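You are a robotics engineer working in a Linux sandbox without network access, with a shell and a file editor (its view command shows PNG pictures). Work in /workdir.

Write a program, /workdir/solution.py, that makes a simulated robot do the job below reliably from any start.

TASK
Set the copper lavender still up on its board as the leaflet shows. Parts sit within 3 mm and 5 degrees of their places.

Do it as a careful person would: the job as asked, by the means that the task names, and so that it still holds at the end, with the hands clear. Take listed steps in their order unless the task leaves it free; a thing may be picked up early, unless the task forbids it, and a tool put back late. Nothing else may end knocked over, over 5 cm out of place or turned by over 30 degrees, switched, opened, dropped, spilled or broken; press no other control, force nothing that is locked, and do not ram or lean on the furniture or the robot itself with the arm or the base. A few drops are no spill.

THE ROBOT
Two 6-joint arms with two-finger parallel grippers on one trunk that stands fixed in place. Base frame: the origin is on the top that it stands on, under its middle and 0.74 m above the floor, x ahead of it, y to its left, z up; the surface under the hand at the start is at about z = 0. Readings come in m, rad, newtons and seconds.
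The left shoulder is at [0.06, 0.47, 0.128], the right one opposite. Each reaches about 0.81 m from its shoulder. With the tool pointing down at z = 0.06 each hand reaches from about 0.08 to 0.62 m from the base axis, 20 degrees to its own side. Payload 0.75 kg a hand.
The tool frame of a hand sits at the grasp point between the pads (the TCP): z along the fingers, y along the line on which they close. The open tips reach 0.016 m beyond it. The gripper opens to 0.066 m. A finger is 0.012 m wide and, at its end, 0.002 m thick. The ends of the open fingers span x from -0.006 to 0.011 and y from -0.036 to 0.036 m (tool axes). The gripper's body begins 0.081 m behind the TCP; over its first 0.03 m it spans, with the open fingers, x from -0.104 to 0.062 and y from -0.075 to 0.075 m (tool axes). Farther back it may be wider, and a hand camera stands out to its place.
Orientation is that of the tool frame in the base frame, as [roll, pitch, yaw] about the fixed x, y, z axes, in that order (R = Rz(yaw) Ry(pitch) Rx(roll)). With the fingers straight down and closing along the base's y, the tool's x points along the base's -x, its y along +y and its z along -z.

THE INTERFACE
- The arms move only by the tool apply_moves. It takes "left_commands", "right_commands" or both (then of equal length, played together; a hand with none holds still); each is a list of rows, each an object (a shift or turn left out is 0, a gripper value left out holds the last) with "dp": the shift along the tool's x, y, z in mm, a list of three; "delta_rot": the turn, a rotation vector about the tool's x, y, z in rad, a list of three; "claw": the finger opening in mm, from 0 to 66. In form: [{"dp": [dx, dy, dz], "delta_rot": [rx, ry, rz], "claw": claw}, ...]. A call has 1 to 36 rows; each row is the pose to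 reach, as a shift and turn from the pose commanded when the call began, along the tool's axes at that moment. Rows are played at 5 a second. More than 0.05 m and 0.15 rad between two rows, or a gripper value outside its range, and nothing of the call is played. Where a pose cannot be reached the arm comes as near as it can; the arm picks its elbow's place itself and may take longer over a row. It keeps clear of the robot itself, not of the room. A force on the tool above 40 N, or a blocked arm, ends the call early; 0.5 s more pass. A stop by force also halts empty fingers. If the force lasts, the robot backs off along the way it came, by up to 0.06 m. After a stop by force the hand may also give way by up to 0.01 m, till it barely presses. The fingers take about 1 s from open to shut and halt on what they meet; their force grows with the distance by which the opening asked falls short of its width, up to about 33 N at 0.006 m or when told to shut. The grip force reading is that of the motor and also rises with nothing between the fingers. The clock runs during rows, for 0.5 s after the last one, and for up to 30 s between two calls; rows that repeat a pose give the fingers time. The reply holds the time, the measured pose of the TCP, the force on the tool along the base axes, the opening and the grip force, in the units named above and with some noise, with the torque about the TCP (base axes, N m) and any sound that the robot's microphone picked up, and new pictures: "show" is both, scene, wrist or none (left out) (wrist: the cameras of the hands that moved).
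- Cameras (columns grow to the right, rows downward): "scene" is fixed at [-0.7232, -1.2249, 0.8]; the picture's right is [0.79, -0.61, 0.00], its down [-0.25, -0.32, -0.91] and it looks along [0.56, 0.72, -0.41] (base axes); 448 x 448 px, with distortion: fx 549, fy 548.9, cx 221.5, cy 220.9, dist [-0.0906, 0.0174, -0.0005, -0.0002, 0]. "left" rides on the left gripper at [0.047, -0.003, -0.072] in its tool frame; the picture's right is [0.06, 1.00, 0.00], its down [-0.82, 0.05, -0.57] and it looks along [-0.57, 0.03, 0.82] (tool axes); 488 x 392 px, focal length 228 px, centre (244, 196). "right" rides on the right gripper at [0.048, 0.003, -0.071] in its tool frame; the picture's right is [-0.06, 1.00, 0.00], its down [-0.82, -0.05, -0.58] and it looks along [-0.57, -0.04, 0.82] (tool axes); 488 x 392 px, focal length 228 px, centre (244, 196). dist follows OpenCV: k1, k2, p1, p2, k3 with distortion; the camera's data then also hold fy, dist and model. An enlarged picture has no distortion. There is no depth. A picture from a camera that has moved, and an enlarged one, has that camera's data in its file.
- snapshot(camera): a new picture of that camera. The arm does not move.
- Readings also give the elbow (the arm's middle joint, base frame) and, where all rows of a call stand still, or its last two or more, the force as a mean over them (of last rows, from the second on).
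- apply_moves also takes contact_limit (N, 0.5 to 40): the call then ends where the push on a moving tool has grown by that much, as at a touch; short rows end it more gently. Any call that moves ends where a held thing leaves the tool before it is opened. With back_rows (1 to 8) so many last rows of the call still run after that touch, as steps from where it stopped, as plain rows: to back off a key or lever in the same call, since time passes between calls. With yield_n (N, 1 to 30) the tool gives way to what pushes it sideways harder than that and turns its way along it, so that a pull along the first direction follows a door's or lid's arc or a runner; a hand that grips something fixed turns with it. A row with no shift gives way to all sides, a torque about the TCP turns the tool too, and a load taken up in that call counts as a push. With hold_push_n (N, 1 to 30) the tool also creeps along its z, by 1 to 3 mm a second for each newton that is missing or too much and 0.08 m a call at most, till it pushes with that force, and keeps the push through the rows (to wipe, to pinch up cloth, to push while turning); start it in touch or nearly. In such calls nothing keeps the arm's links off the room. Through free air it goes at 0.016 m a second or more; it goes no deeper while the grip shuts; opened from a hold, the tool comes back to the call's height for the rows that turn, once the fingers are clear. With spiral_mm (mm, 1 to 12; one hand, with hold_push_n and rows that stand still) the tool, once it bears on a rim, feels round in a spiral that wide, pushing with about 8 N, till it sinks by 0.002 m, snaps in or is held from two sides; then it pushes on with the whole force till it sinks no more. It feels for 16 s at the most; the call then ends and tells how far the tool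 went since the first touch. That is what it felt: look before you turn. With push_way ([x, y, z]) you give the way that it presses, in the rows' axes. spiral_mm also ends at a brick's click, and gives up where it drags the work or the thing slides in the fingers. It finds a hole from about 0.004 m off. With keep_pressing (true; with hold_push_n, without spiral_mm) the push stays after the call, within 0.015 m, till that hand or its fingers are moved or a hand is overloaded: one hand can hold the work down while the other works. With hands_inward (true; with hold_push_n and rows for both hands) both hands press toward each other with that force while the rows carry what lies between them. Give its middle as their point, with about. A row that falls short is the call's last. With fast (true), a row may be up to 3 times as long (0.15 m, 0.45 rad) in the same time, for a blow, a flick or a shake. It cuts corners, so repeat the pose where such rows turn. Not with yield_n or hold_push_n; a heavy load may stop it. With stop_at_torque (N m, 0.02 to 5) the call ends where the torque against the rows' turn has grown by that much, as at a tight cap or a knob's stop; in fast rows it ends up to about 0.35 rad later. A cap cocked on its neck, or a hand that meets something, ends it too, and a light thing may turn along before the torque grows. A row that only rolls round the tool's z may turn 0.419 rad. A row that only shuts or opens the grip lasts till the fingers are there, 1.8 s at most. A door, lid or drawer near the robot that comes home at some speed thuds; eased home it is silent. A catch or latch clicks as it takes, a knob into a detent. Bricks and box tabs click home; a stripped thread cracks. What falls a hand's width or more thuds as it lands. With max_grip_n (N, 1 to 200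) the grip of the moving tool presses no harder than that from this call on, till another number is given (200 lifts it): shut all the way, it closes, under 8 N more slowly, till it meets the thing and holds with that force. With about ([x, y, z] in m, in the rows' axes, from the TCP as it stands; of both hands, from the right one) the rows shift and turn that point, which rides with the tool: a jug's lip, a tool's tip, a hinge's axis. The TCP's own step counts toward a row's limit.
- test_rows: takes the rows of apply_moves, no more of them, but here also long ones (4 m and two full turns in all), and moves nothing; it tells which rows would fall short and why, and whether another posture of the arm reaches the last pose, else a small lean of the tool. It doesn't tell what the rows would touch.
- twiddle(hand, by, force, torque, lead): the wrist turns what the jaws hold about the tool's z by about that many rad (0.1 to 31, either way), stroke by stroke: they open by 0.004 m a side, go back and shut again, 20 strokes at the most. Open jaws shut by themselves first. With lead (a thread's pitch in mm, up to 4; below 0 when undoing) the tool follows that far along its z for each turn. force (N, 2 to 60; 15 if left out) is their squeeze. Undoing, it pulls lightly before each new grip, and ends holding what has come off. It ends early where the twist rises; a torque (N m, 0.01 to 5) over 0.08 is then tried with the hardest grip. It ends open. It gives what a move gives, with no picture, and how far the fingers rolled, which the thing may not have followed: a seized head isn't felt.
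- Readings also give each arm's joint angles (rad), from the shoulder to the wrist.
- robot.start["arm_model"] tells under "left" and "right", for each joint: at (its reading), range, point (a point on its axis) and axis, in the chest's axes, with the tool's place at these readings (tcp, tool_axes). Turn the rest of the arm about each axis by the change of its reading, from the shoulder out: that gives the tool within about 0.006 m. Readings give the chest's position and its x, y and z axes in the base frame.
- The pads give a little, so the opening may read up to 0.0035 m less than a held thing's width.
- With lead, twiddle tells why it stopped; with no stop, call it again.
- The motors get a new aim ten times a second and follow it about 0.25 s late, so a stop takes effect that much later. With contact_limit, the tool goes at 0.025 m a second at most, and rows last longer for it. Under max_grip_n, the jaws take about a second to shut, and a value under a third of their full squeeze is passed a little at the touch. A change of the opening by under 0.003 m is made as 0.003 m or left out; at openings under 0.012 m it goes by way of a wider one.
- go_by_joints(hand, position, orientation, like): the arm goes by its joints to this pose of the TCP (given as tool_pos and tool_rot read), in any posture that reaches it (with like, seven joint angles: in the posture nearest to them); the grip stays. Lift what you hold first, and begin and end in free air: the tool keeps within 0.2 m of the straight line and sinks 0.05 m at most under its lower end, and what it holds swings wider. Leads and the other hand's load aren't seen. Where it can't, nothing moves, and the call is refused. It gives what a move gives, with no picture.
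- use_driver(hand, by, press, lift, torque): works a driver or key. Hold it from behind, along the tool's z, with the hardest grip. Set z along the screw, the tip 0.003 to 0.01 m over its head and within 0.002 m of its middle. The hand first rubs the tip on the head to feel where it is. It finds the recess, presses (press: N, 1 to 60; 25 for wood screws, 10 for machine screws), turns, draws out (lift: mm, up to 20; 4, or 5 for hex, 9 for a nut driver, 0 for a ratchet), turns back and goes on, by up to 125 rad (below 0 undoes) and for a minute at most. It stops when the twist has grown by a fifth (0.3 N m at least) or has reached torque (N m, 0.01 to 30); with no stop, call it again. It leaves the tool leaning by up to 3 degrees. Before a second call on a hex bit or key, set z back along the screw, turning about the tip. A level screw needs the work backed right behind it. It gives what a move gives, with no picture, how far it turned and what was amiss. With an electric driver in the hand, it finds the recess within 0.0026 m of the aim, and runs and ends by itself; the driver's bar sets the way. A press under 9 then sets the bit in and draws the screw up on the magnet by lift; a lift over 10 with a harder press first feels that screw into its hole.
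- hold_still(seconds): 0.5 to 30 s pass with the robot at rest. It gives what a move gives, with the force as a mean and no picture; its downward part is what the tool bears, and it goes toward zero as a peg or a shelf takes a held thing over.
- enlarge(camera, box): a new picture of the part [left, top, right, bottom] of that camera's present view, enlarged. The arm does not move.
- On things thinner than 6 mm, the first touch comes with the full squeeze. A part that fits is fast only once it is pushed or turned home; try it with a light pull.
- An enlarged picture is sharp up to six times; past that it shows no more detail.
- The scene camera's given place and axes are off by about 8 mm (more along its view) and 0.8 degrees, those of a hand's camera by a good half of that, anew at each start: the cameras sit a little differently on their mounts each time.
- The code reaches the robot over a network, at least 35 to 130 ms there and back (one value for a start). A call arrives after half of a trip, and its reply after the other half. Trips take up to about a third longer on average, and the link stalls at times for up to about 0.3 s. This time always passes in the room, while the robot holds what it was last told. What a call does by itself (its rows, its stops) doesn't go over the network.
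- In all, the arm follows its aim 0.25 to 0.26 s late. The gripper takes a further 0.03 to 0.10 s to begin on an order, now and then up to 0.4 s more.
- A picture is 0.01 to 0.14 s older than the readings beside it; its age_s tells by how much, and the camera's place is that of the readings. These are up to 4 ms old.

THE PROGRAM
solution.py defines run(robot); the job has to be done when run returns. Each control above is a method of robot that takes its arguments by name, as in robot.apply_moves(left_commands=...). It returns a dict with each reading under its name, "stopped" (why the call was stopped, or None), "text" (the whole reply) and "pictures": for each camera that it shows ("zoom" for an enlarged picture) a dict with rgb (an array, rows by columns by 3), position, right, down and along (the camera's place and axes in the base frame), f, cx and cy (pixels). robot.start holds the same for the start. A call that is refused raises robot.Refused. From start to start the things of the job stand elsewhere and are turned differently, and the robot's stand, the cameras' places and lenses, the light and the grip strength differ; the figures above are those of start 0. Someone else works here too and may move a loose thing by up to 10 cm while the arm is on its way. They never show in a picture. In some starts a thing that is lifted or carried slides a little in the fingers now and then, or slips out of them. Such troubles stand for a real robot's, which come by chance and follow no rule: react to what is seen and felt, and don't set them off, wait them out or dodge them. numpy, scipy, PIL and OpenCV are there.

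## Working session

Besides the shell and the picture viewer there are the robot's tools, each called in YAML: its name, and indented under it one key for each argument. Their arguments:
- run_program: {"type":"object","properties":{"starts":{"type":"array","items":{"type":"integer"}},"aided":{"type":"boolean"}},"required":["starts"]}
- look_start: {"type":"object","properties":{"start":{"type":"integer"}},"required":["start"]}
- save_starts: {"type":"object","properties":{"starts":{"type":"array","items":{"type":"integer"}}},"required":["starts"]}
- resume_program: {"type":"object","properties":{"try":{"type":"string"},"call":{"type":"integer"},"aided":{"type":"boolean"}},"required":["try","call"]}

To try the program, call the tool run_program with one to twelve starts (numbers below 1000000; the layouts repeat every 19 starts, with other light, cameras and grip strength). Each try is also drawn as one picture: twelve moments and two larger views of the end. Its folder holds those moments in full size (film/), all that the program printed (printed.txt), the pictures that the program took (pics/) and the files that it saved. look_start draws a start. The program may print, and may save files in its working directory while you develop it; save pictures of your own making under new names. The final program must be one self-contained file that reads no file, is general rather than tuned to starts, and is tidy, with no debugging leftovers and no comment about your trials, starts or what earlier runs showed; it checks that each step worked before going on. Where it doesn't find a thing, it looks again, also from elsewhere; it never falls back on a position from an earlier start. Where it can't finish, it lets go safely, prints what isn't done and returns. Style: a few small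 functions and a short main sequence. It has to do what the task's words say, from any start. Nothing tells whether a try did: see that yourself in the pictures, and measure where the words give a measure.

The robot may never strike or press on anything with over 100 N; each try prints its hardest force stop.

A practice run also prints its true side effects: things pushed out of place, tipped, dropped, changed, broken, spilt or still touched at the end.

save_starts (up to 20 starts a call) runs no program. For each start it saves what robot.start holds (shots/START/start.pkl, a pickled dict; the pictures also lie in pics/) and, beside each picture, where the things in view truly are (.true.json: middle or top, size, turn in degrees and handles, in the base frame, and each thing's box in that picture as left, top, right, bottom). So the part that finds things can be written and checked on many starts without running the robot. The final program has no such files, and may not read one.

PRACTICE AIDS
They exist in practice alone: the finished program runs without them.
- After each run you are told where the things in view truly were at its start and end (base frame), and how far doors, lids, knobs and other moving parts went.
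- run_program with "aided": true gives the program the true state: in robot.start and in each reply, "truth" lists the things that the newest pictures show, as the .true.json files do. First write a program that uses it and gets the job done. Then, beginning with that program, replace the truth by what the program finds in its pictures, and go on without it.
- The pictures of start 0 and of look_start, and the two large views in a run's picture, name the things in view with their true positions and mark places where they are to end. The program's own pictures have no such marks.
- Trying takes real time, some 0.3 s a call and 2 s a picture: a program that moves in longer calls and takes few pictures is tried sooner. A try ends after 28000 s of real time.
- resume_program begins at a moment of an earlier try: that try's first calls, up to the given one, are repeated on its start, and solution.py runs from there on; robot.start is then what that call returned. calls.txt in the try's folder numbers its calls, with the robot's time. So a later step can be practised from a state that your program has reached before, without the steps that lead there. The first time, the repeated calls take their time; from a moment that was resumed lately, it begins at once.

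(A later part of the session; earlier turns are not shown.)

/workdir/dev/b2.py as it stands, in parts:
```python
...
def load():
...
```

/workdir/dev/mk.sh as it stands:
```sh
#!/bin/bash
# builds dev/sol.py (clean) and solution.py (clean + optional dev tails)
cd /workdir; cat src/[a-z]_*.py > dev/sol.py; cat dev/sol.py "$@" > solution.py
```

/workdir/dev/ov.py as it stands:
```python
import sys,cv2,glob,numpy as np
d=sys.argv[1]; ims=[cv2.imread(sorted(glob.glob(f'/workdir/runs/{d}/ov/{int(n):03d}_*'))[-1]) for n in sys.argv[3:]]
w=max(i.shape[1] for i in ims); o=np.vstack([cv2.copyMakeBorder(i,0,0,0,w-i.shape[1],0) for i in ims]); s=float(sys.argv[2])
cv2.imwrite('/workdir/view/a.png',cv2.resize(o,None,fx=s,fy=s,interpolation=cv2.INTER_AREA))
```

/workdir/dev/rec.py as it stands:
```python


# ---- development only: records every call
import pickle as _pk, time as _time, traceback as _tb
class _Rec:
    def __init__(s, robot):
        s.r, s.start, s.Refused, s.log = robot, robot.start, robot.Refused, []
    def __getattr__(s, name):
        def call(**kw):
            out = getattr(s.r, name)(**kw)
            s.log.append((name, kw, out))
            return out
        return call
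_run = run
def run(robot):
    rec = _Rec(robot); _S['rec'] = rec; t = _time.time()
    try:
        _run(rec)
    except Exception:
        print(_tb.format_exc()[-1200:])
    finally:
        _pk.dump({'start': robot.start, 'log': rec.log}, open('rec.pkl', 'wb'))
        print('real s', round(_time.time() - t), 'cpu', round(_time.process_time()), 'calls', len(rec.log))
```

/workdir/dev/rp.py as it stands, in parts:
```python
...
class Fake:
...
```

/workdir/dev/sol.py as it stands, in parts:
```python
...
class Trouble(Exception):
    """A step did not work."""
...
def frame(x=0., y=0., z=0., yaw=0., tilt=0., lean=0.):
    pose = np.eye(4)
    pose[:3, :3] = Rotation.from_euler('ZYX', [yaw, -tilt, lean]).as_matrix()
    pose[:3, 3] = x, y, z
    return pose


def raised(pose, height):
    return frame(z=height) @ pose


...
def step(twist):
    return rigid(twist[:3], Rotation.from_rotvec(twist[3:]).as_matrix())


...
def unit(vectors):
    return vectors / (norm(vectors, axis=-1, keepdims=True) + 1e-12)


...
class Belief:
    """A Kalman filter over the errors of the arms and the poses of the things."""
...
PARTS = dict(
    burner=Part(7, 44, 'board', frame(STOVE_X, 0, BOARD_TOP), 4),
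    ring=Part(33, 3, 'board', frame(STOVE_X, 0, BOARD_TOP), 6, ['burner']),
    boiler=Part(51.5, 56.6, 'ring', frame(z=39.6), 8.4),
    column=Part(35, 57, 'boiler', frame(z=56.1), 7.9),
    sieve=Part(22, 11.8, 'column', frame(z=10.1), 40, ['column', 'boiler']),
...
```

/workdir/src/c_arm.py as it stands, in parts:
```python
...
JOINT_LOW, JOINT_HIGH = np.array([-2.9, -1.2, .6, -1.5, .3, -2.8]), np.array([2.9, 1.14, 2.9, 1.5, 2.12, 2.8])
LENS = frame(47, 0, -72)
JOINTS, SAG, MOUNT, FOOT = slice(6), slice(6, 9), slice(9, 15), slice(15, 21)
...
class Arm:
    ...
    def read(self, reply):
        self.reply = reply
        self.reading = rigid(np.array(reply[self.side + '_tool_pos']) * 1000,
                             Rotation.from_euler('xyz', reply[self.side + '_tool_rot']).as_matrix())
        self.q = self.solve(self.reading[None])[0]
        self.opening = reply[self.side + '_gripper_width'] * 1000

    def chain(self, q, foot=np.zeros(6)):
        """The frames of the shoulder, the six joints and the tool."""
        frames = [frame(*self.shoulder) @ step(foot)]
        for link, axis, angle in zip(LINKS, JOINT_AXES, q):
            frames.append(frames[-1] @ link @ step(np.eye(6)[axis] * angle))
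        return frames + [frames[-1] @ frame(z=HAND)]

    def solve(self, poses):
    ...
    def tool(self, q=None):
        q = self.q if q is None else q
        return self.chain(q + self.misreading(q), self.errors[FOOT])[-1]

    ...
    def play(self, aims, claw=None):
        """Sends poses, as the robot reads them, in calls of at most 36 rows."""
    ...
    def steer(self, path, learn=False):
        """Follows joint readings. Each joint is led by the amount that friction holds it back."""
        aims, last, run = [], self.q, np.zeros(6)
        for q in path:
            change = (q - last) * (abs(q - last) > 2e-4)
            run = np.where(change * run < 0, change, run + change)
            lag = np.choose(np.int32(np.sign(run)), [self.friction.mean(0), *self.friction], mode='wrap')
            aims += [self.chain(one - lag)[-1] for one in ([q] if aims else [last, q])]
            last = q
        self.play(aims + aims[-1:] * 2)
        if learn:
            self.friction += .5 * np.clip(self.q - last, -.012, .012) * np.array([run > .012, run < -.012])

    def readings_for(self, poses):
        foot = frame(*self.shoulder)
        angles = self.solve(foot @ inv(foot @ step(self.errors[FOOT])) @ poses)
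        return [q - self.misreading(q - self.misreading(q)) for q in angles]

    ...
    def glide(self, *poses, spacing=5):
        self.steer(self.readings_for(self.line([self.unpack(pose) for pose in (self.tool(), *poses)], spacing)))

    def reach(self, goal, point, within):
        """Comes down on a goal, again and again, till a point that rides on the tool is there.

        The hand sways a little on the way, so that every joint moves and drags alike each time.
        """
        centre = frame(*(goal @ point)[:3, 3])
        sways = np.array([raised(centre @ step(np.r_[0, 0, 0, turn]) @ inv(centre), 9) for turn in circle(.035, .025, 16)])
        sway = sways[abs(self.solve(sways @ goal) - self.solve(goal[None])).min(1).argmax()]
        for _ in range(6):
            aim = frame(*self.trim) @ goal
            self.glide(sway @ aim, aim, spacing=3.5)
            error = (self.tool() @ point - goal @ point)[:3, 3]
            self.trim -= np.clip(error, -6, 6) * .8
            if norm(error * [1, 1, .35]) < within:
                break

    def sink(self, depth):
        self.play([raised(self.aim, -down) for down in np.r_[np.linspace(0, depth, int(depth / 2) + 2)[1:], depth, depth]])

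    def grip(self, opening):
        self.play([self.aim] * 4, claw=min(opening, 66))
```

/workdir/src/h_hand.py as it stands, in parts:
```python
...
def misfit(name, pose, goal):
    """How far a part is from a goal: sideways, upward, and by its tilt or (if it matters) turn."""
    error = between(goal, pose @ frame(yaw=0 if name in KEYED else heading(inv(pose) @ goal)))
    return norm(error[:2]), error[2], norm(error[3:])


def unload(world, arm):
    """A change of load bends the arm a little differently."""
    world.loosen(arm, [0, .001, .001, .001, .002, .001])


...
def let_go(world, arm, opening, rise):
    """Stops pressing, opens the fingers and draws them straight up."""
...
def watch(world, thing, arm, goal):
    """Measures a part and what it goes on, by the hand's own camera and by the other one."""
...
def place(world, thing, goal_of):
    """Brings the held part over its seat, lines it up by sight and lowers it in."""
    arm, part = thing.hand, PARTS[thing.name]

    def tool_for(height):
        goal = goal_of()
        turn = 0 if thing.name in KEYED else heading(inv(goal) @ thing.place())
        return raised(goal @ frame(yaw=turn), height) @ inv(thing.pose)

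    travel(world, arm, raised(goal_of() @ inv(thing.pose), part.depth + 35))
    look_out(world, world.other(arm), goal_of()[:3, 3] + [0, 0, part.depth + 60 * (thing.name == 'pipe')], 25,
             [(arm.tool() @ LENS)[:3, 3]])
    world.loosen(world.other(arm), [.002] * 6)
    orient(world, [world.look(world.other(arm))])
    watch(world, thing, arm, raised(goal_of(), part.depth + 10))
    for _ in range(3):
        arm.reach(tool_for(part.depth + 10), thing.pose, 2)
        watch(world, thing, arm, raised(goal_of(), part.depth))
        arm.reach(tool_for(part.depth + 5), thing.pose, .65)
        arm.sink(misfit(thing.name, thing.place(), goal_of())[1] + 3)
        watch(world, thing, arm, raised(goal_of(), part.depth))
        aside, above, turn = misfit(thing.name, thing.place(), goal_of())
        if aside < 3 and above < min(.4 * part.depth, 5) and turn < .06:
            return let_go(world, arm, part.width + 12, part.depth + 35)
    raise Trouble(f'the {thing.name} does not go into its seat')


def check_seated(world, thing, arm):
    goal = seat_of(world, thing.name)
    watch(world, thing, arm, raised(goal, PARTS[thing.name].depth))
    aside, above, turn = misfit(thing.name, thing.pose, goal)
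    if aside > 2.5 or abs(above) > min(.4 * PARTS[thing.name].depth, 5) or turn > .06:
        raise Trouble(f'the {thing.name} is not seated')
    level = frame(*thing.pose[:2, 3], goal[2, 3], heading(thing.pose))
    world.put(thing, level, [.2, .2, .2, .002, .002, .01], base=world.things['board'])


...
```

```bash
cd /workdir/dev; cat > u1.py <<'E'
from rp import *
import sys
d=pickle.load(open(f'/workdir/runs/{sys.argv[1]}/rec.pkl','rb')); W=Belief(Fake(d))
lo,hi=int(sys.argv[2]),int(sys.argv[3])
for i,(n,kw,o) in enumerate(d['log']):
    if n=='apply_moves':
        for a in W.arms:
            if a.side+'_commands' in kw:
                rows=kw[a.side+'_commands']
                aims=[a.aim@step(np.r_[r['dp'],r['delta_rot']]) for r in rows]
                q0=a.q; a.read(o); a.aim=a.reading if o['stopped'] else aims[-1]
                if lo<=i+1<=hi:
                    qa=a.solve(np.array(aims))
                    print(i+1,a.side[0],len(rows),'aim',a.aim[:3,3].round(1),'read',a.reading[:3,3].round(1),'lag',((a.q-qa[-1])*1000).round(1),'dq_aim',((qa[-1]-qa[max(-6,-len(qa))])*1000).round(0),'Fz',np.round(o[a.side+'_force'],1)[2])
E
python u1.py 016_start0 55 83; echo; python u1.py 016_start25 85 116;  cat ../runs/016_start25/log.txt | cut -c1-190 | sed -n '24,300p' | grep -v "^[0-9]*   fit"
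```

```text
55 l 14 aim [272.6  51.5  45.2] read [271.7  52.4  47.4] lag [ -3.  -11.   10.6   5.3  -6.1  -5.4] dq_aim [  6.  18. -12. -15.  10.  27.] Fz -2.3
56 l 13 aim [275.8  52.4  44.8] read [274.9  54.3  47.1] lag [ -3.  -12.5  13.    7.6  -4.7  -6.1] dq_aim [  6.  18. -12. -15.  10.  27.] Fz -2.6
59 l 13 aim [276.8  51.4  39.9] read [276.3  52.6  43.6] lag [ -3.2 -13.7   9.9   8.7  -3.6  -8.4] dq_aim [  6.  19. -13. -15.  10.  27.] Fz -1.1
60 l 12 aim [276.5  51.9  38.8] read [275.2  53.3  41. ] lag [ -3.3 -12.3  12.9   5.6  -5.9  -0.3] dq_aim [  6.  19. -13. -15.  10.  27.] Fz -0.5
61 l 13 aim [277.2  51.8  39.7] read [276.4  52.8  42.3] lag [ -4.  -12.   11.1   9.   -6.2  -2.3] dq_aim [  6.  19. -13. -15.  10.  27.] Fz -1.5
62 l 9 aim [277.2  51.8  27.6] read [277.3  51.2  37.1] lag [ -3.2 -17.3  -4.8   7.4  12.9  -1.7] dq_aim [  0.   7.   6.  -0. -13.   1.] Fz 8.7
65 l 15 aim [276.5  52.5  42.4] read [275.9  52.5  44.1] lag [-4.8 -4.7  1.7  9.2  0.4 -7. ] dq_aim [  9.   8.   5. -22. -12.  32.] Fz 1.7
68 l 13 aim [277.   52.1  42.8] read [276.5  53.9  44.5] lag [ -2.9 -12.8  15.6   9.4  -9.9  -8.2] dq_aim [  6.  19. -13. -15.  10.  26.] Fz -0.8
69 l 13 aim [276.6  51.3  41.3] read [276.1  52.6  43.6] lag [ -3.4 -12.2  12.2   9.3  -7.2  -8.6] dq_aim [  6.  19. -13. -15.  10.  26.] Fz -0.5
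70 l 9 aim [276.6  51.3  28.2] read [276.7  51.3  36.6] lag [ -2.  -15.3  -3.8   5.7  12.9  -3. ] dq_aim [ -0.   8.   7.  -0. -14.   1.] Fz 8.5
73 l 15 aim [276.3  51.8  42.8] read [275.6  52.1  46.3] lag [-3.7 -5.3 -3.4  6.8 10.3 -7.5] dq_aim [  9.   8.   5. -21. -12.  32.] Fz 0.4
76 l 12 aim [276.7  51.9  38.9] read [277.5  50.1  45. ] lag [ -3.3  -6.8 -10.3   7.4   8.8  -3. ] dq_aim [  9.   8.   5. -21. -12.  32.] Fz 3.1
77 l 13 aim [275.5  53.8  37.1] read [276.3  52.8  39.1] lag [-4.  -2.8 -3.  10.9 -0.6 -8.2] dq_aim [  9.   8.   5. -22. -12.  32.] Fz 1.4
78 l 14 aim [275.3  53.5  39.9] read [275.1  52.4  40.1] lag [-3.7  0.2 -1.4  5.6 -2.4 -6.6] dq_aim [  9.   8.   5. -21. -12.  32.] Fz 0.1
79 l 14 aim [276.1  53.4  42. ] read [275.9  53.   42.7] lag [-4.4  1.8 -5.6  8.8  6.4 -7.5] dq_aim [  9.   8.   5. -21. -12.  32.] Fz 2.6
80 l 14 aim [276.3  52.8  42. ] read [276.6  52.3  42.7] lag [-2.8 -1.2 -0.6  7.3 -1.5 -2.4] dq_aim [  9.   8.   5. -21. -12.  32.] Fz 2.8
81 l 9 aim [276.3  52.8  30. ] read [277.8  51.1  37.4] lag [ -1.5 -12.5  -5.6   6.6   3.8  -3.2] dq_aim [  0.   7.   6.  -0. -13.   0.] Fz 5.9

85 l 14 aim [197.5 367.4  45.3] read [198.7 364.9  49.5] lag [  0.8 -15.7  -6.7  -8.3   6.    4.5] dq_aim [-26.  14.  12.  25. -29. -25.] Fz 5.1
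87 l 4 aim [197.5 367.4  45.3] read [198.6 365.1  48.9] lag [  1.3 -13.1  -6.   -8.1   4.7   4.8] dq_aim [-0.  0.  0.  0. -0. -0.] Fz 9.0
88 l 10 aim [201.3 364.6  83.7] read [199.4 365.9  79.8] lag [-0.8  8.1  9.4 -0.3 -6.1 -3.4] dq_aim [ -0. -31. -30.  -0.  60.  -0.] Fz -10.4
89 l 24 aim [303.8  55.4  98.8] read [306.1  55.6 105. ] lag [ 3.1 -7.9 -8.1  3.3  7.2 -6.7] dq_aim [ -8.  91. -32.  -0. -58.  13.] Fz 2.8
90 r 17 aim [ 145.7 -170.3  101.5] read [ 148.3 -169.2  105.9] lag [ -3.5  -8.4  -3.7 -15.9   1.   10.1] dq_aim [ 185.  168.   73. -243. -333.  244.] Fz 6.2
94 l 14 aim [305.6  54.9  77.7] read [304.7  57.1  79.1] lag [ -4.3 -10.2  12.8  12.2  -3.6  -7.2] dq_aim [  7.  22. -16. -13.  11.  25.] Fz -3.3
95 l 13 aim [306.   53.2  78.3] read [304.8  54.3  80. ] lag [-5.8 -7.7  7.6 12.1 -0.7 -8.1] dq_aim [  7.  22. -16. -13.  11.  25.] Fz -4.3
98 l 11 aim [305.7  53.9  71.5] read [304.9  55.3  73. ] lag [-4.2 -5.5  4.3 10.7  3.8 -5.2] dq_aim [  6.  22. -17. -13.  11.  25.] Fz -2.7
99 l 9 aim [305.7  53.9  57.5] read [307.3  53.7  67. ] lag [ -1.4 -10.4 -15.5  10.2  22.2   0.5] dq_aim [  0.   7.   9.   0. -16.  -1.] Fz 9.9
102 l 15 aim [305.9  52.5  76.8] read [304.9  53.4  77.8] lag [-3.9 -6.6  7.8  7.9 -2.9 -2.9] dq_aim [  7.  22. -16. -14.  11.  25.] Fz -3.8
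105 l 12 aim [306.   53.4  71.6] read [304.9  55.1  73.2] lag [ -2.8 -10.4  12.4   6.6  -4.4  -7.6] dq_aim [  6.  22. -17. -13.  11.  25.] Fz -3.6
106 l 10 aim [306.   53.4  57.2] read [306.9  53.4  66.5] lag [ -0.8 -16.   -5.4   5.9  11.6  -1.6] dq_aim [  0.   6.   8.   0. -15.  -1.] Fz 9.1
109 l 15 aim [306.4  52.1  76.4] read [304.8  53.5  78.6] lag [ -5.  -11.   11.2   8.9  -2.4  -6. ] dq_aim [  6.  22. -16. -13.  11.  25.] Fz -3.4
112 l 12 aim [306.8  52.5  70.3] read [306.5  53.8  71.1] lag [-3.9 -6.   7.8 12.  -2.9 -7.8] dq_aim [  6.  23. -17. -13.  12.  25.] Fz -4.2
113 l 13 aim [305.7  52.6  71.5] read [304.8  54.1  72.9] lag [-4.4 -9.7 11.8 10.9 -5.1 -8. ] dq_aim [  6.  23. -17. -13.  11.  25.] Fz -3.2
114 l 10 aim [305.7  52.6  57.1] read [306.8  52.8  65.9] lag [ -1.6 -14.5  -5.9   9.4  12.   -0. ] dq_aim [  0.   6.   8.   0. -15.  -1.] Fz 8.5
50 place  burner 
51 look_out  right   
52   post [ 144.51 -170.82  107.49   60.55   35.51   -0.52]
56   reach 1 [-0.5 -1.4  0.6] turn [ 0.2 -0.7 -0.7]
62   reach 4 [-0.2 -1.1 -0.5] [-0.9  0.9  0.3] [1.2 0.3 0.3] [ 0.1 -0.4  0.1] turn [-0.2 -0.6 -0.4]
62   misfit burner [0.42 9.15 0.62] [ 0.14 -0.4 ]
65   misfit burner [2.74 3.57 3.13] [ 1.14 -2.49]
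66   reach 1 [ 0.  -0.7  0. ] turn [-0.  -0.8 -0.3]
69   reach 1 [-0.1  0.3  0.2] turn [ 0.1 -0.7 -0.4]
69   misfit burner [0.35 9.25 0.67] [-0.13  0.32]
72   misfit burner [0.2  0.43 0.57] [0.15 0.14]
72 let_go  left  
75 check_seated  burner left
77   misfit burner [0.49 0.59 0.82] [0.48 0.11]
77 plan_move  ring  
77   plan 0.0 left tilt 0
77 pick  ring left 
83   reach 2 [ 1.5 -1.4  1.8] [ 0.5 -0.8  1. ] turn [-0.3 -0.6  0.4]
85   reach 1 [-0.4 -0.1  0.1] turn [ 0.1 -0.4  0.1]
88   width 2.9
88 place  ring 
89 look_out  right   
90   post [ 146.5  -170.72  108.12   60.6    35.4    -0.66]
95   reach 2 [-0.5  2.2 -0.8] [-0.4 -0.6  0.2] turn [ 0.9 -0.3 -0.5]
98   reach 1 [ 0.2  0.3 -0. ] turn [ 1.  -0.1 -0.5]
98   misfit ring [ 0.38 10.97  0.96] [0.16 0.34]
101   misfit ring [2.3  5.45 0.35] [ 2.04 -1.07]
102   reach 1 [-0.1 -0.7 -0.4] turn [ 0.7 -0.2 -0.6]
105   reach 1 [-0.2  0.4  0.5] turn [ 0.6 -0.2 -0.3]
105   misfit ring [ 0.46 11.47  0.62] [-0.17  0.43]
108   misfit ring [2.76 5.38 1.34] [ 1.92 -1.98]
109   reach 1 [-0.5  0.   0.7] turn [ 0.7 -0.2 -0.5]
113   reach 2 [ 1.3 -0.1 -1.5] [-0.4  0.1  0.4] turn [ 0.8 -0.3 -0.4]
113   misfit ring [ 0.39 11.37  0.84] [-0.37  0.12]
116   misfit ring [2.01 4.91 0.92] [ 1.28 -1.55]
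116   !! place Trouble('the ring does not go into its seat')
```

```bash
cd /workdir && python - <<'E'
p='src/c_arm.py'; s=open(p).read()
old=s[s.index("    def reach("):s.index("    def grip(")]
new='''    def reach(self, goal, point, within):
        """Comes straight down on a goal, again and again, till a point that rides on the tool is there."""
        for _ in range(6):
            aim = frame(*self.trim) @ goal
            self.glide(raised(aim, 10), aim, spacing=3)
            error = (self.tool() @ point - goal @ point)[:3, 3]
            self.trim -= np.clip(error, -6, 6) * [.7, .7, .55]
            if norm(error * [1, 1, .35]) < within:
                break

    def push(self, shift):
        """Moves the aim on from where it is, so that friction goes on dragging as it did."""
        shares = np.r_[np.linspace(0, 1, int(norm(shift) / 2) + 2)[1:], 1, 1]
        self.play([frame(*share * np.array(shift)) @ self.aim for share in shares])

'''
s=s.replace(old,new)
old=s[s.index("            lag = np.choose"):s.index("    def readings_for")]
new='''            lag = self.friction.mean(0) + LEAD * np.sign(run) * (self.friction[0] - self.friction[1]) / 2
            aims += [self.chain(one - lag)[-1] for one in ([q] if aims else [last, q])]
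            last = q
        self.play(aims + aims[-1:] * 2)
        if learn:
            self.friction += .5 * np.clip(lag + self.q - last - self.friction, -.012, .012) * np.array([run > .012, run < -.012])

'''
s=s.replace(old,new)
s=s.replace("LENS = frame(47, 0, -72)","LEAD = np.array([.2, 1, 1, .2, 1, .2])\nLENS = frame(47, 0, -72)")
open(p,'w').write(s)
p='src/h_hand.py'; s=open(p).read()
old=s[s.index("        arm.sink("):s.index("    raise Trouble(f'the {thing.name} does not go into")]
new='''        arm.push([0, 0, -misfit(thing.name, thing.place(), goal_of())[1] - 3])
        for _ in range(2):
            watch(world, thing, arm, raised(goal_of(), part.depth))
            if seated(thing, goal_of()):
                return let_go(world, arm, part.width + 12, part.depth + 35)
            for _ in range(4):
                way = (goal_of() - thing.place())[:2, 3]
                if not seated(thing, goal_of()):
                    arm.push([*unit(way) * np.clip(norm(way), .8, 1.5), -.5])
'''
s=s.replace(old,new)
s=s.replace('''def unload(''','''def seated(thing, goal):
    aside, above, turn = misfit(thing.name, thing.place(), goal)
    return aside < 3 and above < min(.4 * PARTS[thing.name].depth, 5) and turn < .06


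def unload(''')
old=s[s.index("    aside, above, turn = misfit(thing.name, thing.pose, goal)"):s.index("        raise Trouble(f'the {thing.name} is not seated')")]
s=s.replace(old,"    if not seated(thing, goal):\n")
open(p,'w').write(s)
E
bash dev/mk.sh dev/log.py dev/rec.py
```

```text
(no output)
```

run_program:
  starts: [0,25]

```text
start 0: the program ran to its end; ended at 654 s after 341 calls; force stops 0; side effects: none; picture: runs/017_start0/film.png
truly, at the start (base frame, m): spirit burner middle [0.15, 0.131, 0.016], turned -56.0 degrees; iron stove ring middle [0.139, 0.24, 0.024], turned 81.0 degrees; copper boiler middle [0.385, 0.163, 0.032], turned -178.0 degrees; copper column middle [0.221, 0.362, 0.025], turned -93.0 degrees; lavender sieve middle [0.386, -0.001, 0.017], turned -153.0 degrees; copper onion head middle [0.438, 0.325, 0.031], turned -102.0 degrees; blue glass flask middle [0.144, -0.172, 0.02], turned -168.0 degrees; copper cooler middle [0.036, -0.297, 0.046], turned 45.0 degrees; swan neck pipe middle [0.422, -0.245, 0.077], turned -83.0 degrees; pipe holder middle [0.422, -0.245, 0.045], turned -83.0 degrees; leaflet middle [0.599, 0.025, 0.133], turned -89.0 degrees
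truly, at the end (base frame, m): spirit burner middle [0.27, 0.044, 0.03], turned -47.0 degrees; iron stove ring middle [0.27, 0.045, 0.038], turned 81.0 degrees; copper boiler middle [0.271, 0.045, 0.085], turned 161.0 degrees; copper column middle [0.271, 0.045, 0.134], turned -123.0 degrees; copper onion head middle [0.272, 0.045, 0.182], turned -142.0 degrees; blue glass flask middle [0.27, -0.167, 0.034], turned -149.0 degrees; copper cooler middle [0.27, -0.115, 0.108], turned -90.0 degrees; swan neck pipe middle [0.272, -0.025, 0.201], turned -91.0 degrees; pipe holder middle [0.422, -0.244, 0.045], turned -83.0 degrees
real s 609 cpu 33 calls 341

start 25: the program ran to its end; ended at 163 s after 82 calls; force stops 0; side effects: none; picture: runs/017_start25/film.png
truly, at the start (base frame, m): spirit burner middle [0.106, 0.217, 0.016], turned -103.0 degrees; iron stove ring middle [0.169, 0.338, 0.024], turned -34.0 degrees; copper boiler middle [0.106, 0.077, 0.032], turned 83.0 degrees; copper column middle [0.408, 0.056, 0.025], turned -135.0 degrees; lavender sieve middle [0.385, 0.255, 0.017], turned 178.0 degrees; copper onion head middle [0.229, 0.179, 0.031], turned -138.0 degrees; blue glass flask middle [0.116, -0.183, 0.02], turned -20.0 degrees; copper cooler middle [0.425, -0.105, 0.046], turned 65.0 degrees; swan neck pipe middle [0.273, -0.386, 0.077], turned -97.0 degrees; pipe holder middle [0.273, -0.386, 0.045], turned -97.0 degrees; leaflet middle [0.613, -0.041, 0.133], turned -90.0 degrees
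truly, at the end (base frame, m): spirit burner middle [0.271, 0.045, 0.03], turned -86.0 degrees; iron stove ring middle [0.236, 0.179, 0.024], turned -50.0 degrees; copper boiler middle [0.106, 0.077, 0.032], turned 83.0 degrees; copper column middle [0.408, 0.056, 0.025], turned -135.0 degrees; lavender sieve middle [0.385, 0.255, 0.017], turned 178.0 degrees; copper onion head middle [0.238, 0.175, 0.031], turned -134.0 degrees; blue glass flask middle [0.116, -0.183, 0.02], turned -20.0 degrees; copper cooler middle [0.425, -0.105, 0.046], turned 65.0 degrees; swan neck pipe middle [0.273, -0.386, 0.077], turned -97.0 degrees; pipe holder middle [0.273, -0.386, 0.045], turned -97.0 degrees; leaflet middle [0.613, -0.041, 0.133], turned -90.0 degrees
part(world, name)
    ~~~~~~~~^^^^^^^^^^^^^
  File "solution.py", line 1142, in fit_part
    place(world, thing, lambda: seat_of(world, name) @ turn)
    ~~~~~^^^^^^^^^^^^^^^^^^^^^^^^^^^^^^^^^^^^^^^^^^^^^^^^^^^
  File "solution.py", line 1208, in g
    try: r = f(*a, **k)
             ~^^^^^^^^^
  File "solution.py", line 1103, in place
    travel(world, arm, raised(goal_of() @ inv(thing.pose), part.depth + 35))
    ~~~~~~^^^^^^^^^^^^^^^^^^^^^^^^^^^^^^^^^^^^^^^^^^^^^^^^^^^^^^^^^^^^^^^^^^
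  File "solution.py", line 681, in travel
    return arm.steer(arm.readings_for(arm.line(corners, 22 if held else 32)), learn=True)
           ~~~~~~~~~^^^^^^^^^^^^^^^^^^^^^^^^^^^^^^^^^^^^^^^^^^^^^^^^^^^^^^^^^^^^^^^^^^^^^
  File "solution.py", line 355, in steer
    self.play(aims + aims[-1:] * 2)
    ~~~~~~~~~^^^^^^^^^^^^^^^^^^^^^^
  File "solution.py", line 1222, in _play2
    try: _play(self, *a, **k)
         ~~~~~^^^^^^^^^^^^^^^
  File "solution.py", line 344, in play
    raise Trouble(f'the {self.side} arm was stopped: {self.reply["stopped"]}')
<run_path>.Trouble: the left arm was stopped: stopped in row 16 (left hand): the held thing left the tool; the commanded pose is now the measured one

real s 137 cpu 12 calls 82
```

```bash
cd /workdir; cat runs/017_start0/log.txt | cut -c1-190 | sed -n '14,300p' | grep -v "let_go\|look_out\|plan_move\|post\|check_seated"
```

```text
38    fingers None
38   plan 0.0 left tilt 0
38 pick  burner left 
42   fit burner 0.94 at [160.1  129.77   0.02] d [ 0.97 -0.1   0.04] [ 0.  -0.1  0. ]
43   reach 1 [-0.4 -1.3  1. ] turn [-0.6 -0.2  0.3]
44   fit burner 0.98 at [160.07 129.91   0.06] d [-0.03  0.15  0.03] [ 0. -0.  0.]
46   reach 2 [ 0.1 -0.8  2. ] [0.4 0.1 0.6] turn [-0.7 -0.3  0.5]
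47   fit burner 0.96 at [160.06 129.81   0.07] d [-0.   -0.11  0.02] [-0. -0.  0.]
49   width 42.0
49 place  burner 
52   fit board 0.62 at [275.48 -52.71   0.  ] d [ 0. -0.  0.] [-0. -0.  0.]
54   fit burner 0.94 at [276.24  39.41  52.61] d [ 1.02 -0.89  1.54] [0.1 0.1 0. ]
56   reach 2 [-1.2 -1.6  2.4] [0.4 0.1 0.4] turn [-0.1 -0.4 -0.4]
58   fit burner 0.95 at [277.93  42.95  27.29] d [-0.07  1.03 -1.14] [0.7 0.3 0.1]
60   reach 2 [0.3 0.8 0.4] [-0.1 -0.4 -0.5] turn [-0.1 -0.5 -0.2]
60   misfit burner [0.39 8.51 0.53] [-0.1  -0.38]
63   fit burner 0.93 at [277.86  41.36  14.53] d [-0.31 -0.02  0.28] [ 0.4  0.5 -0. ]
63   misfit burner [0.78 0.53 0.19] [-0.02 -0.78]
68   fit burner 0.89 at [277.88  41.27  14.62] d [ 0.01 -0.02  0.04] [-0.4  0.  -0. ]
68   misfit burner [0.87 0.62 0.53] [-0.   -0.87]
68   plan 0.0 left tilt 0
68 pick  ring left 
72   fit ring 0.92 at [148.48 238.38  -0.11] d [ 0.72 -0.79 -0.01] [ 0.  -0.1  0. ]
73   reach 1 [ 1.  -0.5  2.4] turn [-0.5 -0.9  0.2]
74   fit ring 0.89 at [148.5  238.41  -0.11] d [ 0.02  0.03 -0.01] [ 0.  -0.1  0. ]
75   reach 1 [0.3 0.1 0.9] turn [-0.3 -0.7  0.3]
76   fit ring 0.88 at [148.34 238.31  -0.11] d [-0.16 -0.1   0.01] [ 0. -0.  0.]
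78   width 3.0
78 place  ring 
83   fit ring 0.97 at [279.31  43.66  53.87] d [ 0.67  0.45 -1.74] [0.8 0.2 0.2]
84   reach 1 [1.  0.3 0.3] turn [ 0.  -0.3 -0. ]
86   fit ring 0.95 at [278.75  42.54  31.03] d [0.16 0.28 0.65] [-0.1 -0.2 -0.1]
89   reach 3 [ 1.3  0.1 -0.6] [-0.6  0.9 -1.7] [-0.5 -0.1 -0.5] turn [ 0.1 -0.1  0.1]
89   misfit ring [ 0.48 10.49  0.2 ] [-0.48 -0.06]
92   fit ring 0.88 at [278.2   41.6   13.95] d [ 0.08 -0.1   0.68] [-0.2  0.2  0. ]
92   misfit ring [ 0.71 -0.05  0.13] [ 0.49 -0.51]
97   fit ring 0.87 at [278.07  42.4   13.9 ] d [ 0.04 -0.11  0.09] [-0.2  0.1 -0. ]
97   misfit ring [ 0.45 -0.1   0.15] [0.35 0.28]
97   plan 0.0 left tilt 0
97 pick  boiler left 
101   fit boiler 0.85 at [394.7  159.04  -0.18] d [-0.74 -0.1  -0.15] [-0.1 -0.1  0. ]
102   reach 1 [ 1.1 -0.2  2.2] turn [ 0.  -0.3  0.1]
103   fit boiler 0.92 at [394.54 159.24  -0.22] d [-0.16  0.21 -0.04] [-0.1 -0.1  0. ]
104   reach 1 [0.5 0.2 1.3] turn [ 0.1 -0.4  0.1]
105   fit boiler 0.93 at [394.48 159.3   -0.22] d [-0.06  0.06 -0.01] [-0.  -0.1 -0. ]
107   width 56.3
107 place  boiler 
112   fit boiler 0.9 at [280.85  46.46  97.2 ] d [ 0.81 -0.14  0.69] [0.5 0.2 0. ]
113   reach 1 [ 0.2  0.7 -1.4] turn [ 0.4 -0.4 -0.3]
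115   fit boiler 0.89 at [277.36  43.87  70.02] d [-0.3   0.6  -0.36] [-0.1  0.2  0.1]
117   reach 2 [ 0.6 -0.2 -0. ] [-0.2 -0.  -1.5] turn [ 0.4 -0.4  0.1]
117   misfit boiler [ 0.16 11.87  0.56] [-0.18 -0.03]
120   fit boiler 0.92 at [277.86  42.26  53.75] d [-0.48 -0.03  0.09] [-0.   0.5  0. ]
120   misfit boiler [0.19 0.45 0.32] [ 0.03 -0.19]
125   fit boiler 0.91 at [278.05  42.41  53.22] d [-0.07 -0.16 -0.57] [-0.9  0.3 -0. ]
125   misfit boiler [ 0.23 -0.09  0.39] [ 0.23 -0.04]
125   plan 0.0 left tilt 0
125 pick  column left 
129   fit column 0.9 at [231.84 360.64   0.07] d [-0.73  0.54  0.06] [ 0.  0. -0.]
131   reach 2 [ 1.7 -1.2  1.3] [ 0.4 -0.3  0.3] turn [ 0.  -0.8  0.4]
132   fit column 0.95 at [231.77 360.75   0.11] d [-0.06  0.12  0.04] [ 0.  0. -0.]
133   reach 1 [-0.2 -0.2  0.2] turn [ 0.1 -0.9  0.5]
134   fit column 0.95 at [231.93 360.91   0.12] d [0.16 0.15 0.01] [ 0.  0. -0.]
136   width 55.8
136 place  column 
141   fit column 0.93 at [278.21  43.72 153.67] d [1.11 0.16 0.22] [ 0.4  0.5 -0. ]
143   reach 2 [ 0.8  0.1 -8. ] [-0.4  0.2 -4.2] turn [ 0.9  0.3 -0.2]
145   fit column 0.88 at [277.43  43.3  123.38] d [-0.35  0.07  0.36] [ 0.1  0.2 -0. ]
151   reach 6 [ 0.6 -1.1 -1.5] [-0.3  0.6 -1.9] [ 0.7 -0.5  1.3] [-0.2  0.1  1.8] [ 0.5 -0.   3.5] [-0.1 -0.6 -0.2] turn [ 0.7 -0.1 -0. ]
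151   misfit column [ 0.72 12.74  0.67] [-0.08 -0.63]
154   fit column 0.84 at [277.71  43.28 109.76] d [-0.38  0.02  0.21] [-0.1 -0.  -0. ]
154   misfit column [0.66 0.2  0.54] [-0.39  0.53]
159   fit column 0.88 at [278.15  43.4  109.62] d [-0.27  0.01 -0.42] [-0.4  0.6  0. ]
159   misfit column [0.65 0.06 0.28] [0.05 0.65]
159   plan 0.1 left tilt 10
159 pick  sieve left 
163   fit sieve 0.8 at [393.33  -4.12   0.02] d [-0.64  1.52  0.1 ] [-0.  0. -0.]
164   reach 1 [ 0.8 -1.   0.6] turn [-0.2  0.1  0.1]
165   fit sieve 0.79 at [393.07  -3.64   0.06] d [-0.26  0.48  0.04] [0. 0. 0.]
166   reach 1 [-0.1  0.9 -0.1] turn [-0.4 -0.   0.3]
167   fit sieve 0.74 at [392.92  -3.46   0.08] d [-0.14  0.18  0.02] [0. 0. 0.]
169   width 10.5
169 place  sieve 
174   fit sieve 0.96 at [281.2   43.93 193.69] d [ 0.24 -0.06  1.04] [0.6 0.4 0. ]
176   reach 2 [ 2.6  0.3 -3.2] [ 0.   0.2 -1.4] turn [ 0.6 -0.4 -0.2]
178   fit sieve 0.9 at [278.05  43.17 167.64] d [-0.   -0.36 -0.39] [-0.1  0.5  0.1]
179   reach 1 [-0.  -0.  -0.7] turn [ 0.6 -0.5  0. ]
179   misfit sieve [ 0.07 44.31  0.72] [-0.02 -0.02]
182   fit sieve 0.73 at [275.24  46.38 127.32] d [-2.28  2.66  3.31] [0.9 1.5 0.2]
182   misfit sieve [4.19 7.55 0.9 ] [-2.83  3.1 ]
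182   misfit sieve [4.19 7.55 0.9 ] [-2.83  3.1 ]
183   misfit sieve [4.26 7.55 0.9 ] [-2.93  3.1 ]
184   misfit sieve [4.12 7.75 0.9 ] [-2.83  3.  ]
185   misfit sieve [2.41 9.92 0.57] [-1.72  1.69]
188   fit sieve 0.8 at [278.78  42.63 127.78] d [ 2.43 -2.27 -2.46] [-2.5 -1.8 -0.4]
188   misfit sieve [0.91 8.1  2.67] [ 0.67 -0.6 ]
188   misfit sieve [0.91 8.1  2.67] [ 0.67 -0.6 ]
189   misfit sieve [1.25 8.31 2.79] [ 0.75 -0.99]
190   misfit sieve [1.53 8.21 2.79] [ 1.06 -1.09]
191   misfit sieve [0.96 6.19 2.68] [ 0.71 -0.63]
194   reach 2 [-0.3  0.8  7.4] [-0.2 -0.   0.2] turn [ 0.3 -0.4  0. ]
196   fit board,burner,ring,boiler,column 0.62 at [278.12  43.21 109.58] d [-0.  0.  0.] [ 0. -0.  0.]
196   fit sieve 0.97 at [277.49  43.8  169.28] d [ 0.44 -0.16 -0.76] [ 2.1 -0.2 -0.2]
200   reach 4 [-0.2 -0.6 -3.1] [-0.  -0.6 -1.3] [0.8 0.3 1.4] [ 0.1 -0.1  0.3] turn [ 0.5 -0.6  0.1]
200   misfit sieve [ 0.17 45.31  0.8 ] [ 0.09 -0.08]
203   fit sieve 0.76 at [276.87  45.1  124.49] d [-1.72  2.12  0.81] [1.  1.4 0.2]
203   misfit sieve [2.38 4.71 0.54] [-1.26  2.02]
208   fit sieve 0.7 at [278.49  45.31 122.41] d [ 0.56 -0.53 -2.72] [ 0.1 -0.7  0. ]
208   misfit sieve [2.26 2.63 1.15] [0.36 2.23]
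208   plan 0.0 left tilt 5
208 pick  head left 
212   fit head 0.92 at [446.01 321.96   0.09] d [-2.7   3.66  0.09] [ 0.  0. -0.]
213   reach 1 [ 1.6 -0.2  0.7] turn [0.3 0.1 0.2]
214   fit head 0.97 at [445.74 322.06   0.14] d [-0.26  0.1   0.04] [ 0.  0. -0.]
215   reach 1 [ 0.4  0.7 -0.2] turn [0.  0.2 0.3]
216   fit head 0.98 at [445.58 322.13   0.16] d [-0.17  0.07  0.02] [0. 0. 0.]
218   width 17.0
218 place  head 
223   fit head 0.85 at [281.01  43.62 195.43] d [0.11 0.18 1.04] [ 0.2  0.3 -0. ]
226   reach 3 [ 1.4 -0.  -4.3] [ 1.9  0.5 -2.4] [ 1.3  1.2 -2. ] turn [ 1.2  0.1 -0.2]
228   fit head 0.86 at [279.73  44.13 167.59] d [ 0.2   0.48 -0.09] [-0.2 -0.4  0. ]
233   reach 5 [-0.1  1.1  2.9] [-1.7 -1.8 -1.1] [ 0.3 -0.6  0.3] [-0.9  0.3  0. ] [0.3 0.1 1.5] turn [0.6 0.1 0.1]
233   misfit head [ 0.29 14.02  0.63] [0.26 0.1 ]
236   fit board,burner,ring,boiler,column,sieve 0.63 at [278.79  45.04 119.34] d [ 0. -0.  0.] [-0. -0.  0.]
236   fit board,burner,ring,boiler,column,sieve 0.66 at [278.81  45.03 119.3 ] d [ 0.01 -0.01 -0.04] [ 0.  0. -0.]
236   fit head 0.91 at [278.54  42.86 151.56] d [ 0.07 -0.28 -0.23] [-0.   0.2  0. ]
236   misfit head [ 0.56 -0.58  0.65] [ 0.52 -0.23]
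241   fit board,burner,ring,boiler,column,sieve 0.7 at [278.82  45.02 119.28] d [ 0.01 -0.   -0.01] [ 0.  0. -0.]
241   fit head 0.93 at [278.38  42.43 151.61] d [ 0.01 -0.55  0.01] [-1.   0.1  0. ]
241   misfit head [ 0.74 -0.54  0.09] [ 0.36 -0.65]
241   plan 0.0 right tilt 5
241 pick  flask right 
245   fit flask 0.96 at [ 147.02 -171.81   -0.03] d [-2.76 -0.59  0.07] [ 0. -0. -0.]
246   reach 1 [0.8 0.7 0.7] turn [ 0.5  0.2 -0.1]
247   fit flask 0.98 at [ 146.83 -172.33    0.  ] d [-0.18 -0.53  0.03] [ 0. -0. -0.]
249   reach 2 [ 1.2 -0.3  0.7] [-0.3 -0.  -0.5] turn [ 0.5 -0.2 -0.2]
250   fit flask 0.95 at [ 146.81 -172.53   -0.02] d [-0.02 -0.2  -0.02] [ 0.  -0.1  0. ]
252   width 40.3
252 place  flask 
257   fit flask 0.94 at [ 274.58 -168.7    53.8 ] d [1.04 1.13 0.67] [ 0.5 -0.1 -0. ]
259   reach 2 [1.8 1.1 0.1] [ 0.6 -0.8  0.5] turn [-0.  -0.1 -0.1]
261   fit flask 0.91 at [ 274.07 -170.56   29.56] d [-0.6  -0.29  0.25] [-0.1  0.1  0.1]
263   reach 2 [-1.  -0.7  0.4] [0.1 0.6 0.5] turn [-0.1 -0.2  0.1]
263   misfit flask [ 0.62 10.5   0.18] [0.06 0.61]
266   fit flask 0.93 at [ 274.35 -168.72   14.35] d [-0.36 -0.08  0.31] [0.9 0.1 0. ]
266   misfit flask [0.86 0.35 0.84] [0.37 0.78]
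271   fit flask 0.91 at [ 274.02 -169.32   14.34] d [-0.02 -0.09 -0.23] [-0.3 -0.2  0. ]
271   misfit flask [0.19 0.34 0.39] [0.03 0.18]
271   plan 0.1 right tilt 0
271 pick  cooler right 
275   fit cooler 0.95 at [  20.24 -309.08    0.05] d [1.75 2.23 0.  ] [-0.1 -0.1 -0.7]
276   reach 1 [0.6 0.9 1. ] turn [ 0.3  0.4 -0.2]
277   fit cooler 0.96 at [  20.34 -309.12    0.09] d [ 0.05 -0.1   0.04] [-0.1 -0.   0.3]
278   reach 1 [0.6 0.7 0.1] turn [ 0.3  0.7 -0.4]
279   fit cooler 0.95 at [  20.35 -309.3     0.11] d [-0.12 -0.14  0.02] [-0.  -0.   0.1]
281   width 17.0
281 place  cooler 
287   fit cooler 0.99 at [275.54 -95.51 105.95] d [-1.18  1.2   0.82] [0.5 0.5 1.1]
288   reach 1 [-0.2  0.1  0.1] turn [-0.1 -0.2  0.3]
290   fit cooler 0.88 at [274.7  -97.45  82.71] d [ 0.25 -0.49 -0.3 ] [0.2 0.3 0. ]
294   reach 4 [ 1.   1.4 -0.2] [-0.6 -0.4 -0.5] [-0.  -0.5 -2.1] [ 0.1 -0.1  0.9] turn [-0.1 -0.2  0.2]
294   misfit cooler [ 0.19 16.94  0.35] [ 0.14 -0.13]
297   fit cooler 0.91 at [275.37 -97.83  62.45] d [0.5  0.09 0.27] [-0.1 -0.2  0. ]
297   misfit cooler [0.39 0.45 0.39] [ 0.04 -0.39]
302   fit cooler 0.92 at [275.29 -98.06  62.29] d [-0.51  0.24 -0.28] [ 0.3  0.6 -0.2]
302   misfit cooler [0.62 0.29 0.17] [-0.04 -0.62]
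302   plan 0.4 right tilt 15
302 pick  pipe right 
306   fit pipe 0.86 at [ 425.4  -251.48    0.01] d [1.09 1.23 0.02] [0.  0.  0.3]
307   reach 1 [0.6 0.8 1. ] turn [-0.1 -0.4  0.3]
308   fit pipe 0.96 at [ 425.29 -251.51    0.  ] d [ 0.02 -0.11 -0.01] [ 0. -0.  0.]
309   reach 1 [ 0.8 -0.2  1.5] turn [ 0.1 -0.1  0.1]
310   fit pipe 0.97 at [ 425.39 -251.61   -0.01] d [ 0.11  0.09 -0.01] [ 0. -0. -0.]
312   width 11.2
312 place  pipe 
318   fit pipe 0.78 at [277.56 -26.12 171.48] d [-1.97  0.89  1.68] [ 0.4 -0.3 -0.4]
321   reach 3 [ 0.6 -0.1 -9.3] [ 0.7 -0.1 -7.8] [1.2 1.  0.9] turn [ 0.1 -0.8  0.1]
324   fit pipe 0.85 at [275.27 -27.18 146.38] d [-0.02 -3.22 -0.6 ] [-1.7 -0.   0.7]
329   reach 5 [-0.7  0.  -4.4] [0.4 0.6 1.7] [ 0.  -0.1 -2. ] [-0.1 -0.6  1. ] [-0.4 -0.2  1.4] turn [-0.1 -0.9 -0. ]
329   misfit pipe [ 0.42 16.4   0.94] [-0.37 -0.2 ]
333   fit board,burner,ring,boiler,column,sieve,head,flask,cooler 0.67 at [275.27 -98.13  62.19] d [-0.06  0.04  0.01] [0. 0. 0.]
333   fit pipe 0.87 at [276.89 -25.83 126.35] d [-1.38 -0.05  0.23] [-0.   0.5  0.1]
333   misfit pipe [2.12 0.38 0.1 ] [-0.1   2.12]
339   fit board,burner,ring,boiler,column,sieve,head,flask,cooler 0.65 at [275.27 -98.12  62.16] d [-0.  0. -0.] [-0.  0.  0.]
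339   fit pipe 0.91 at [277.57 -27.23 126.32] d [ 0.65 -0.23 -1.13] [ 0.   0.1 -0.1]
339   misfit pipe [0.93 0.36 0.34] [0.58 0.72]
```

```bash
cd /workdir && ls runs/017_start0/film | head -30; python dev/ov.py 017_start0 .55 208 324 339
```

```text
00_0s.png
01_25s.png
02_57s.png
03_90s.png
04_119s.png
05_155s.png
06_206s.png
07_259s.png
08_326s.png
09_410s.png
10_547s.png
11_654s.png
```

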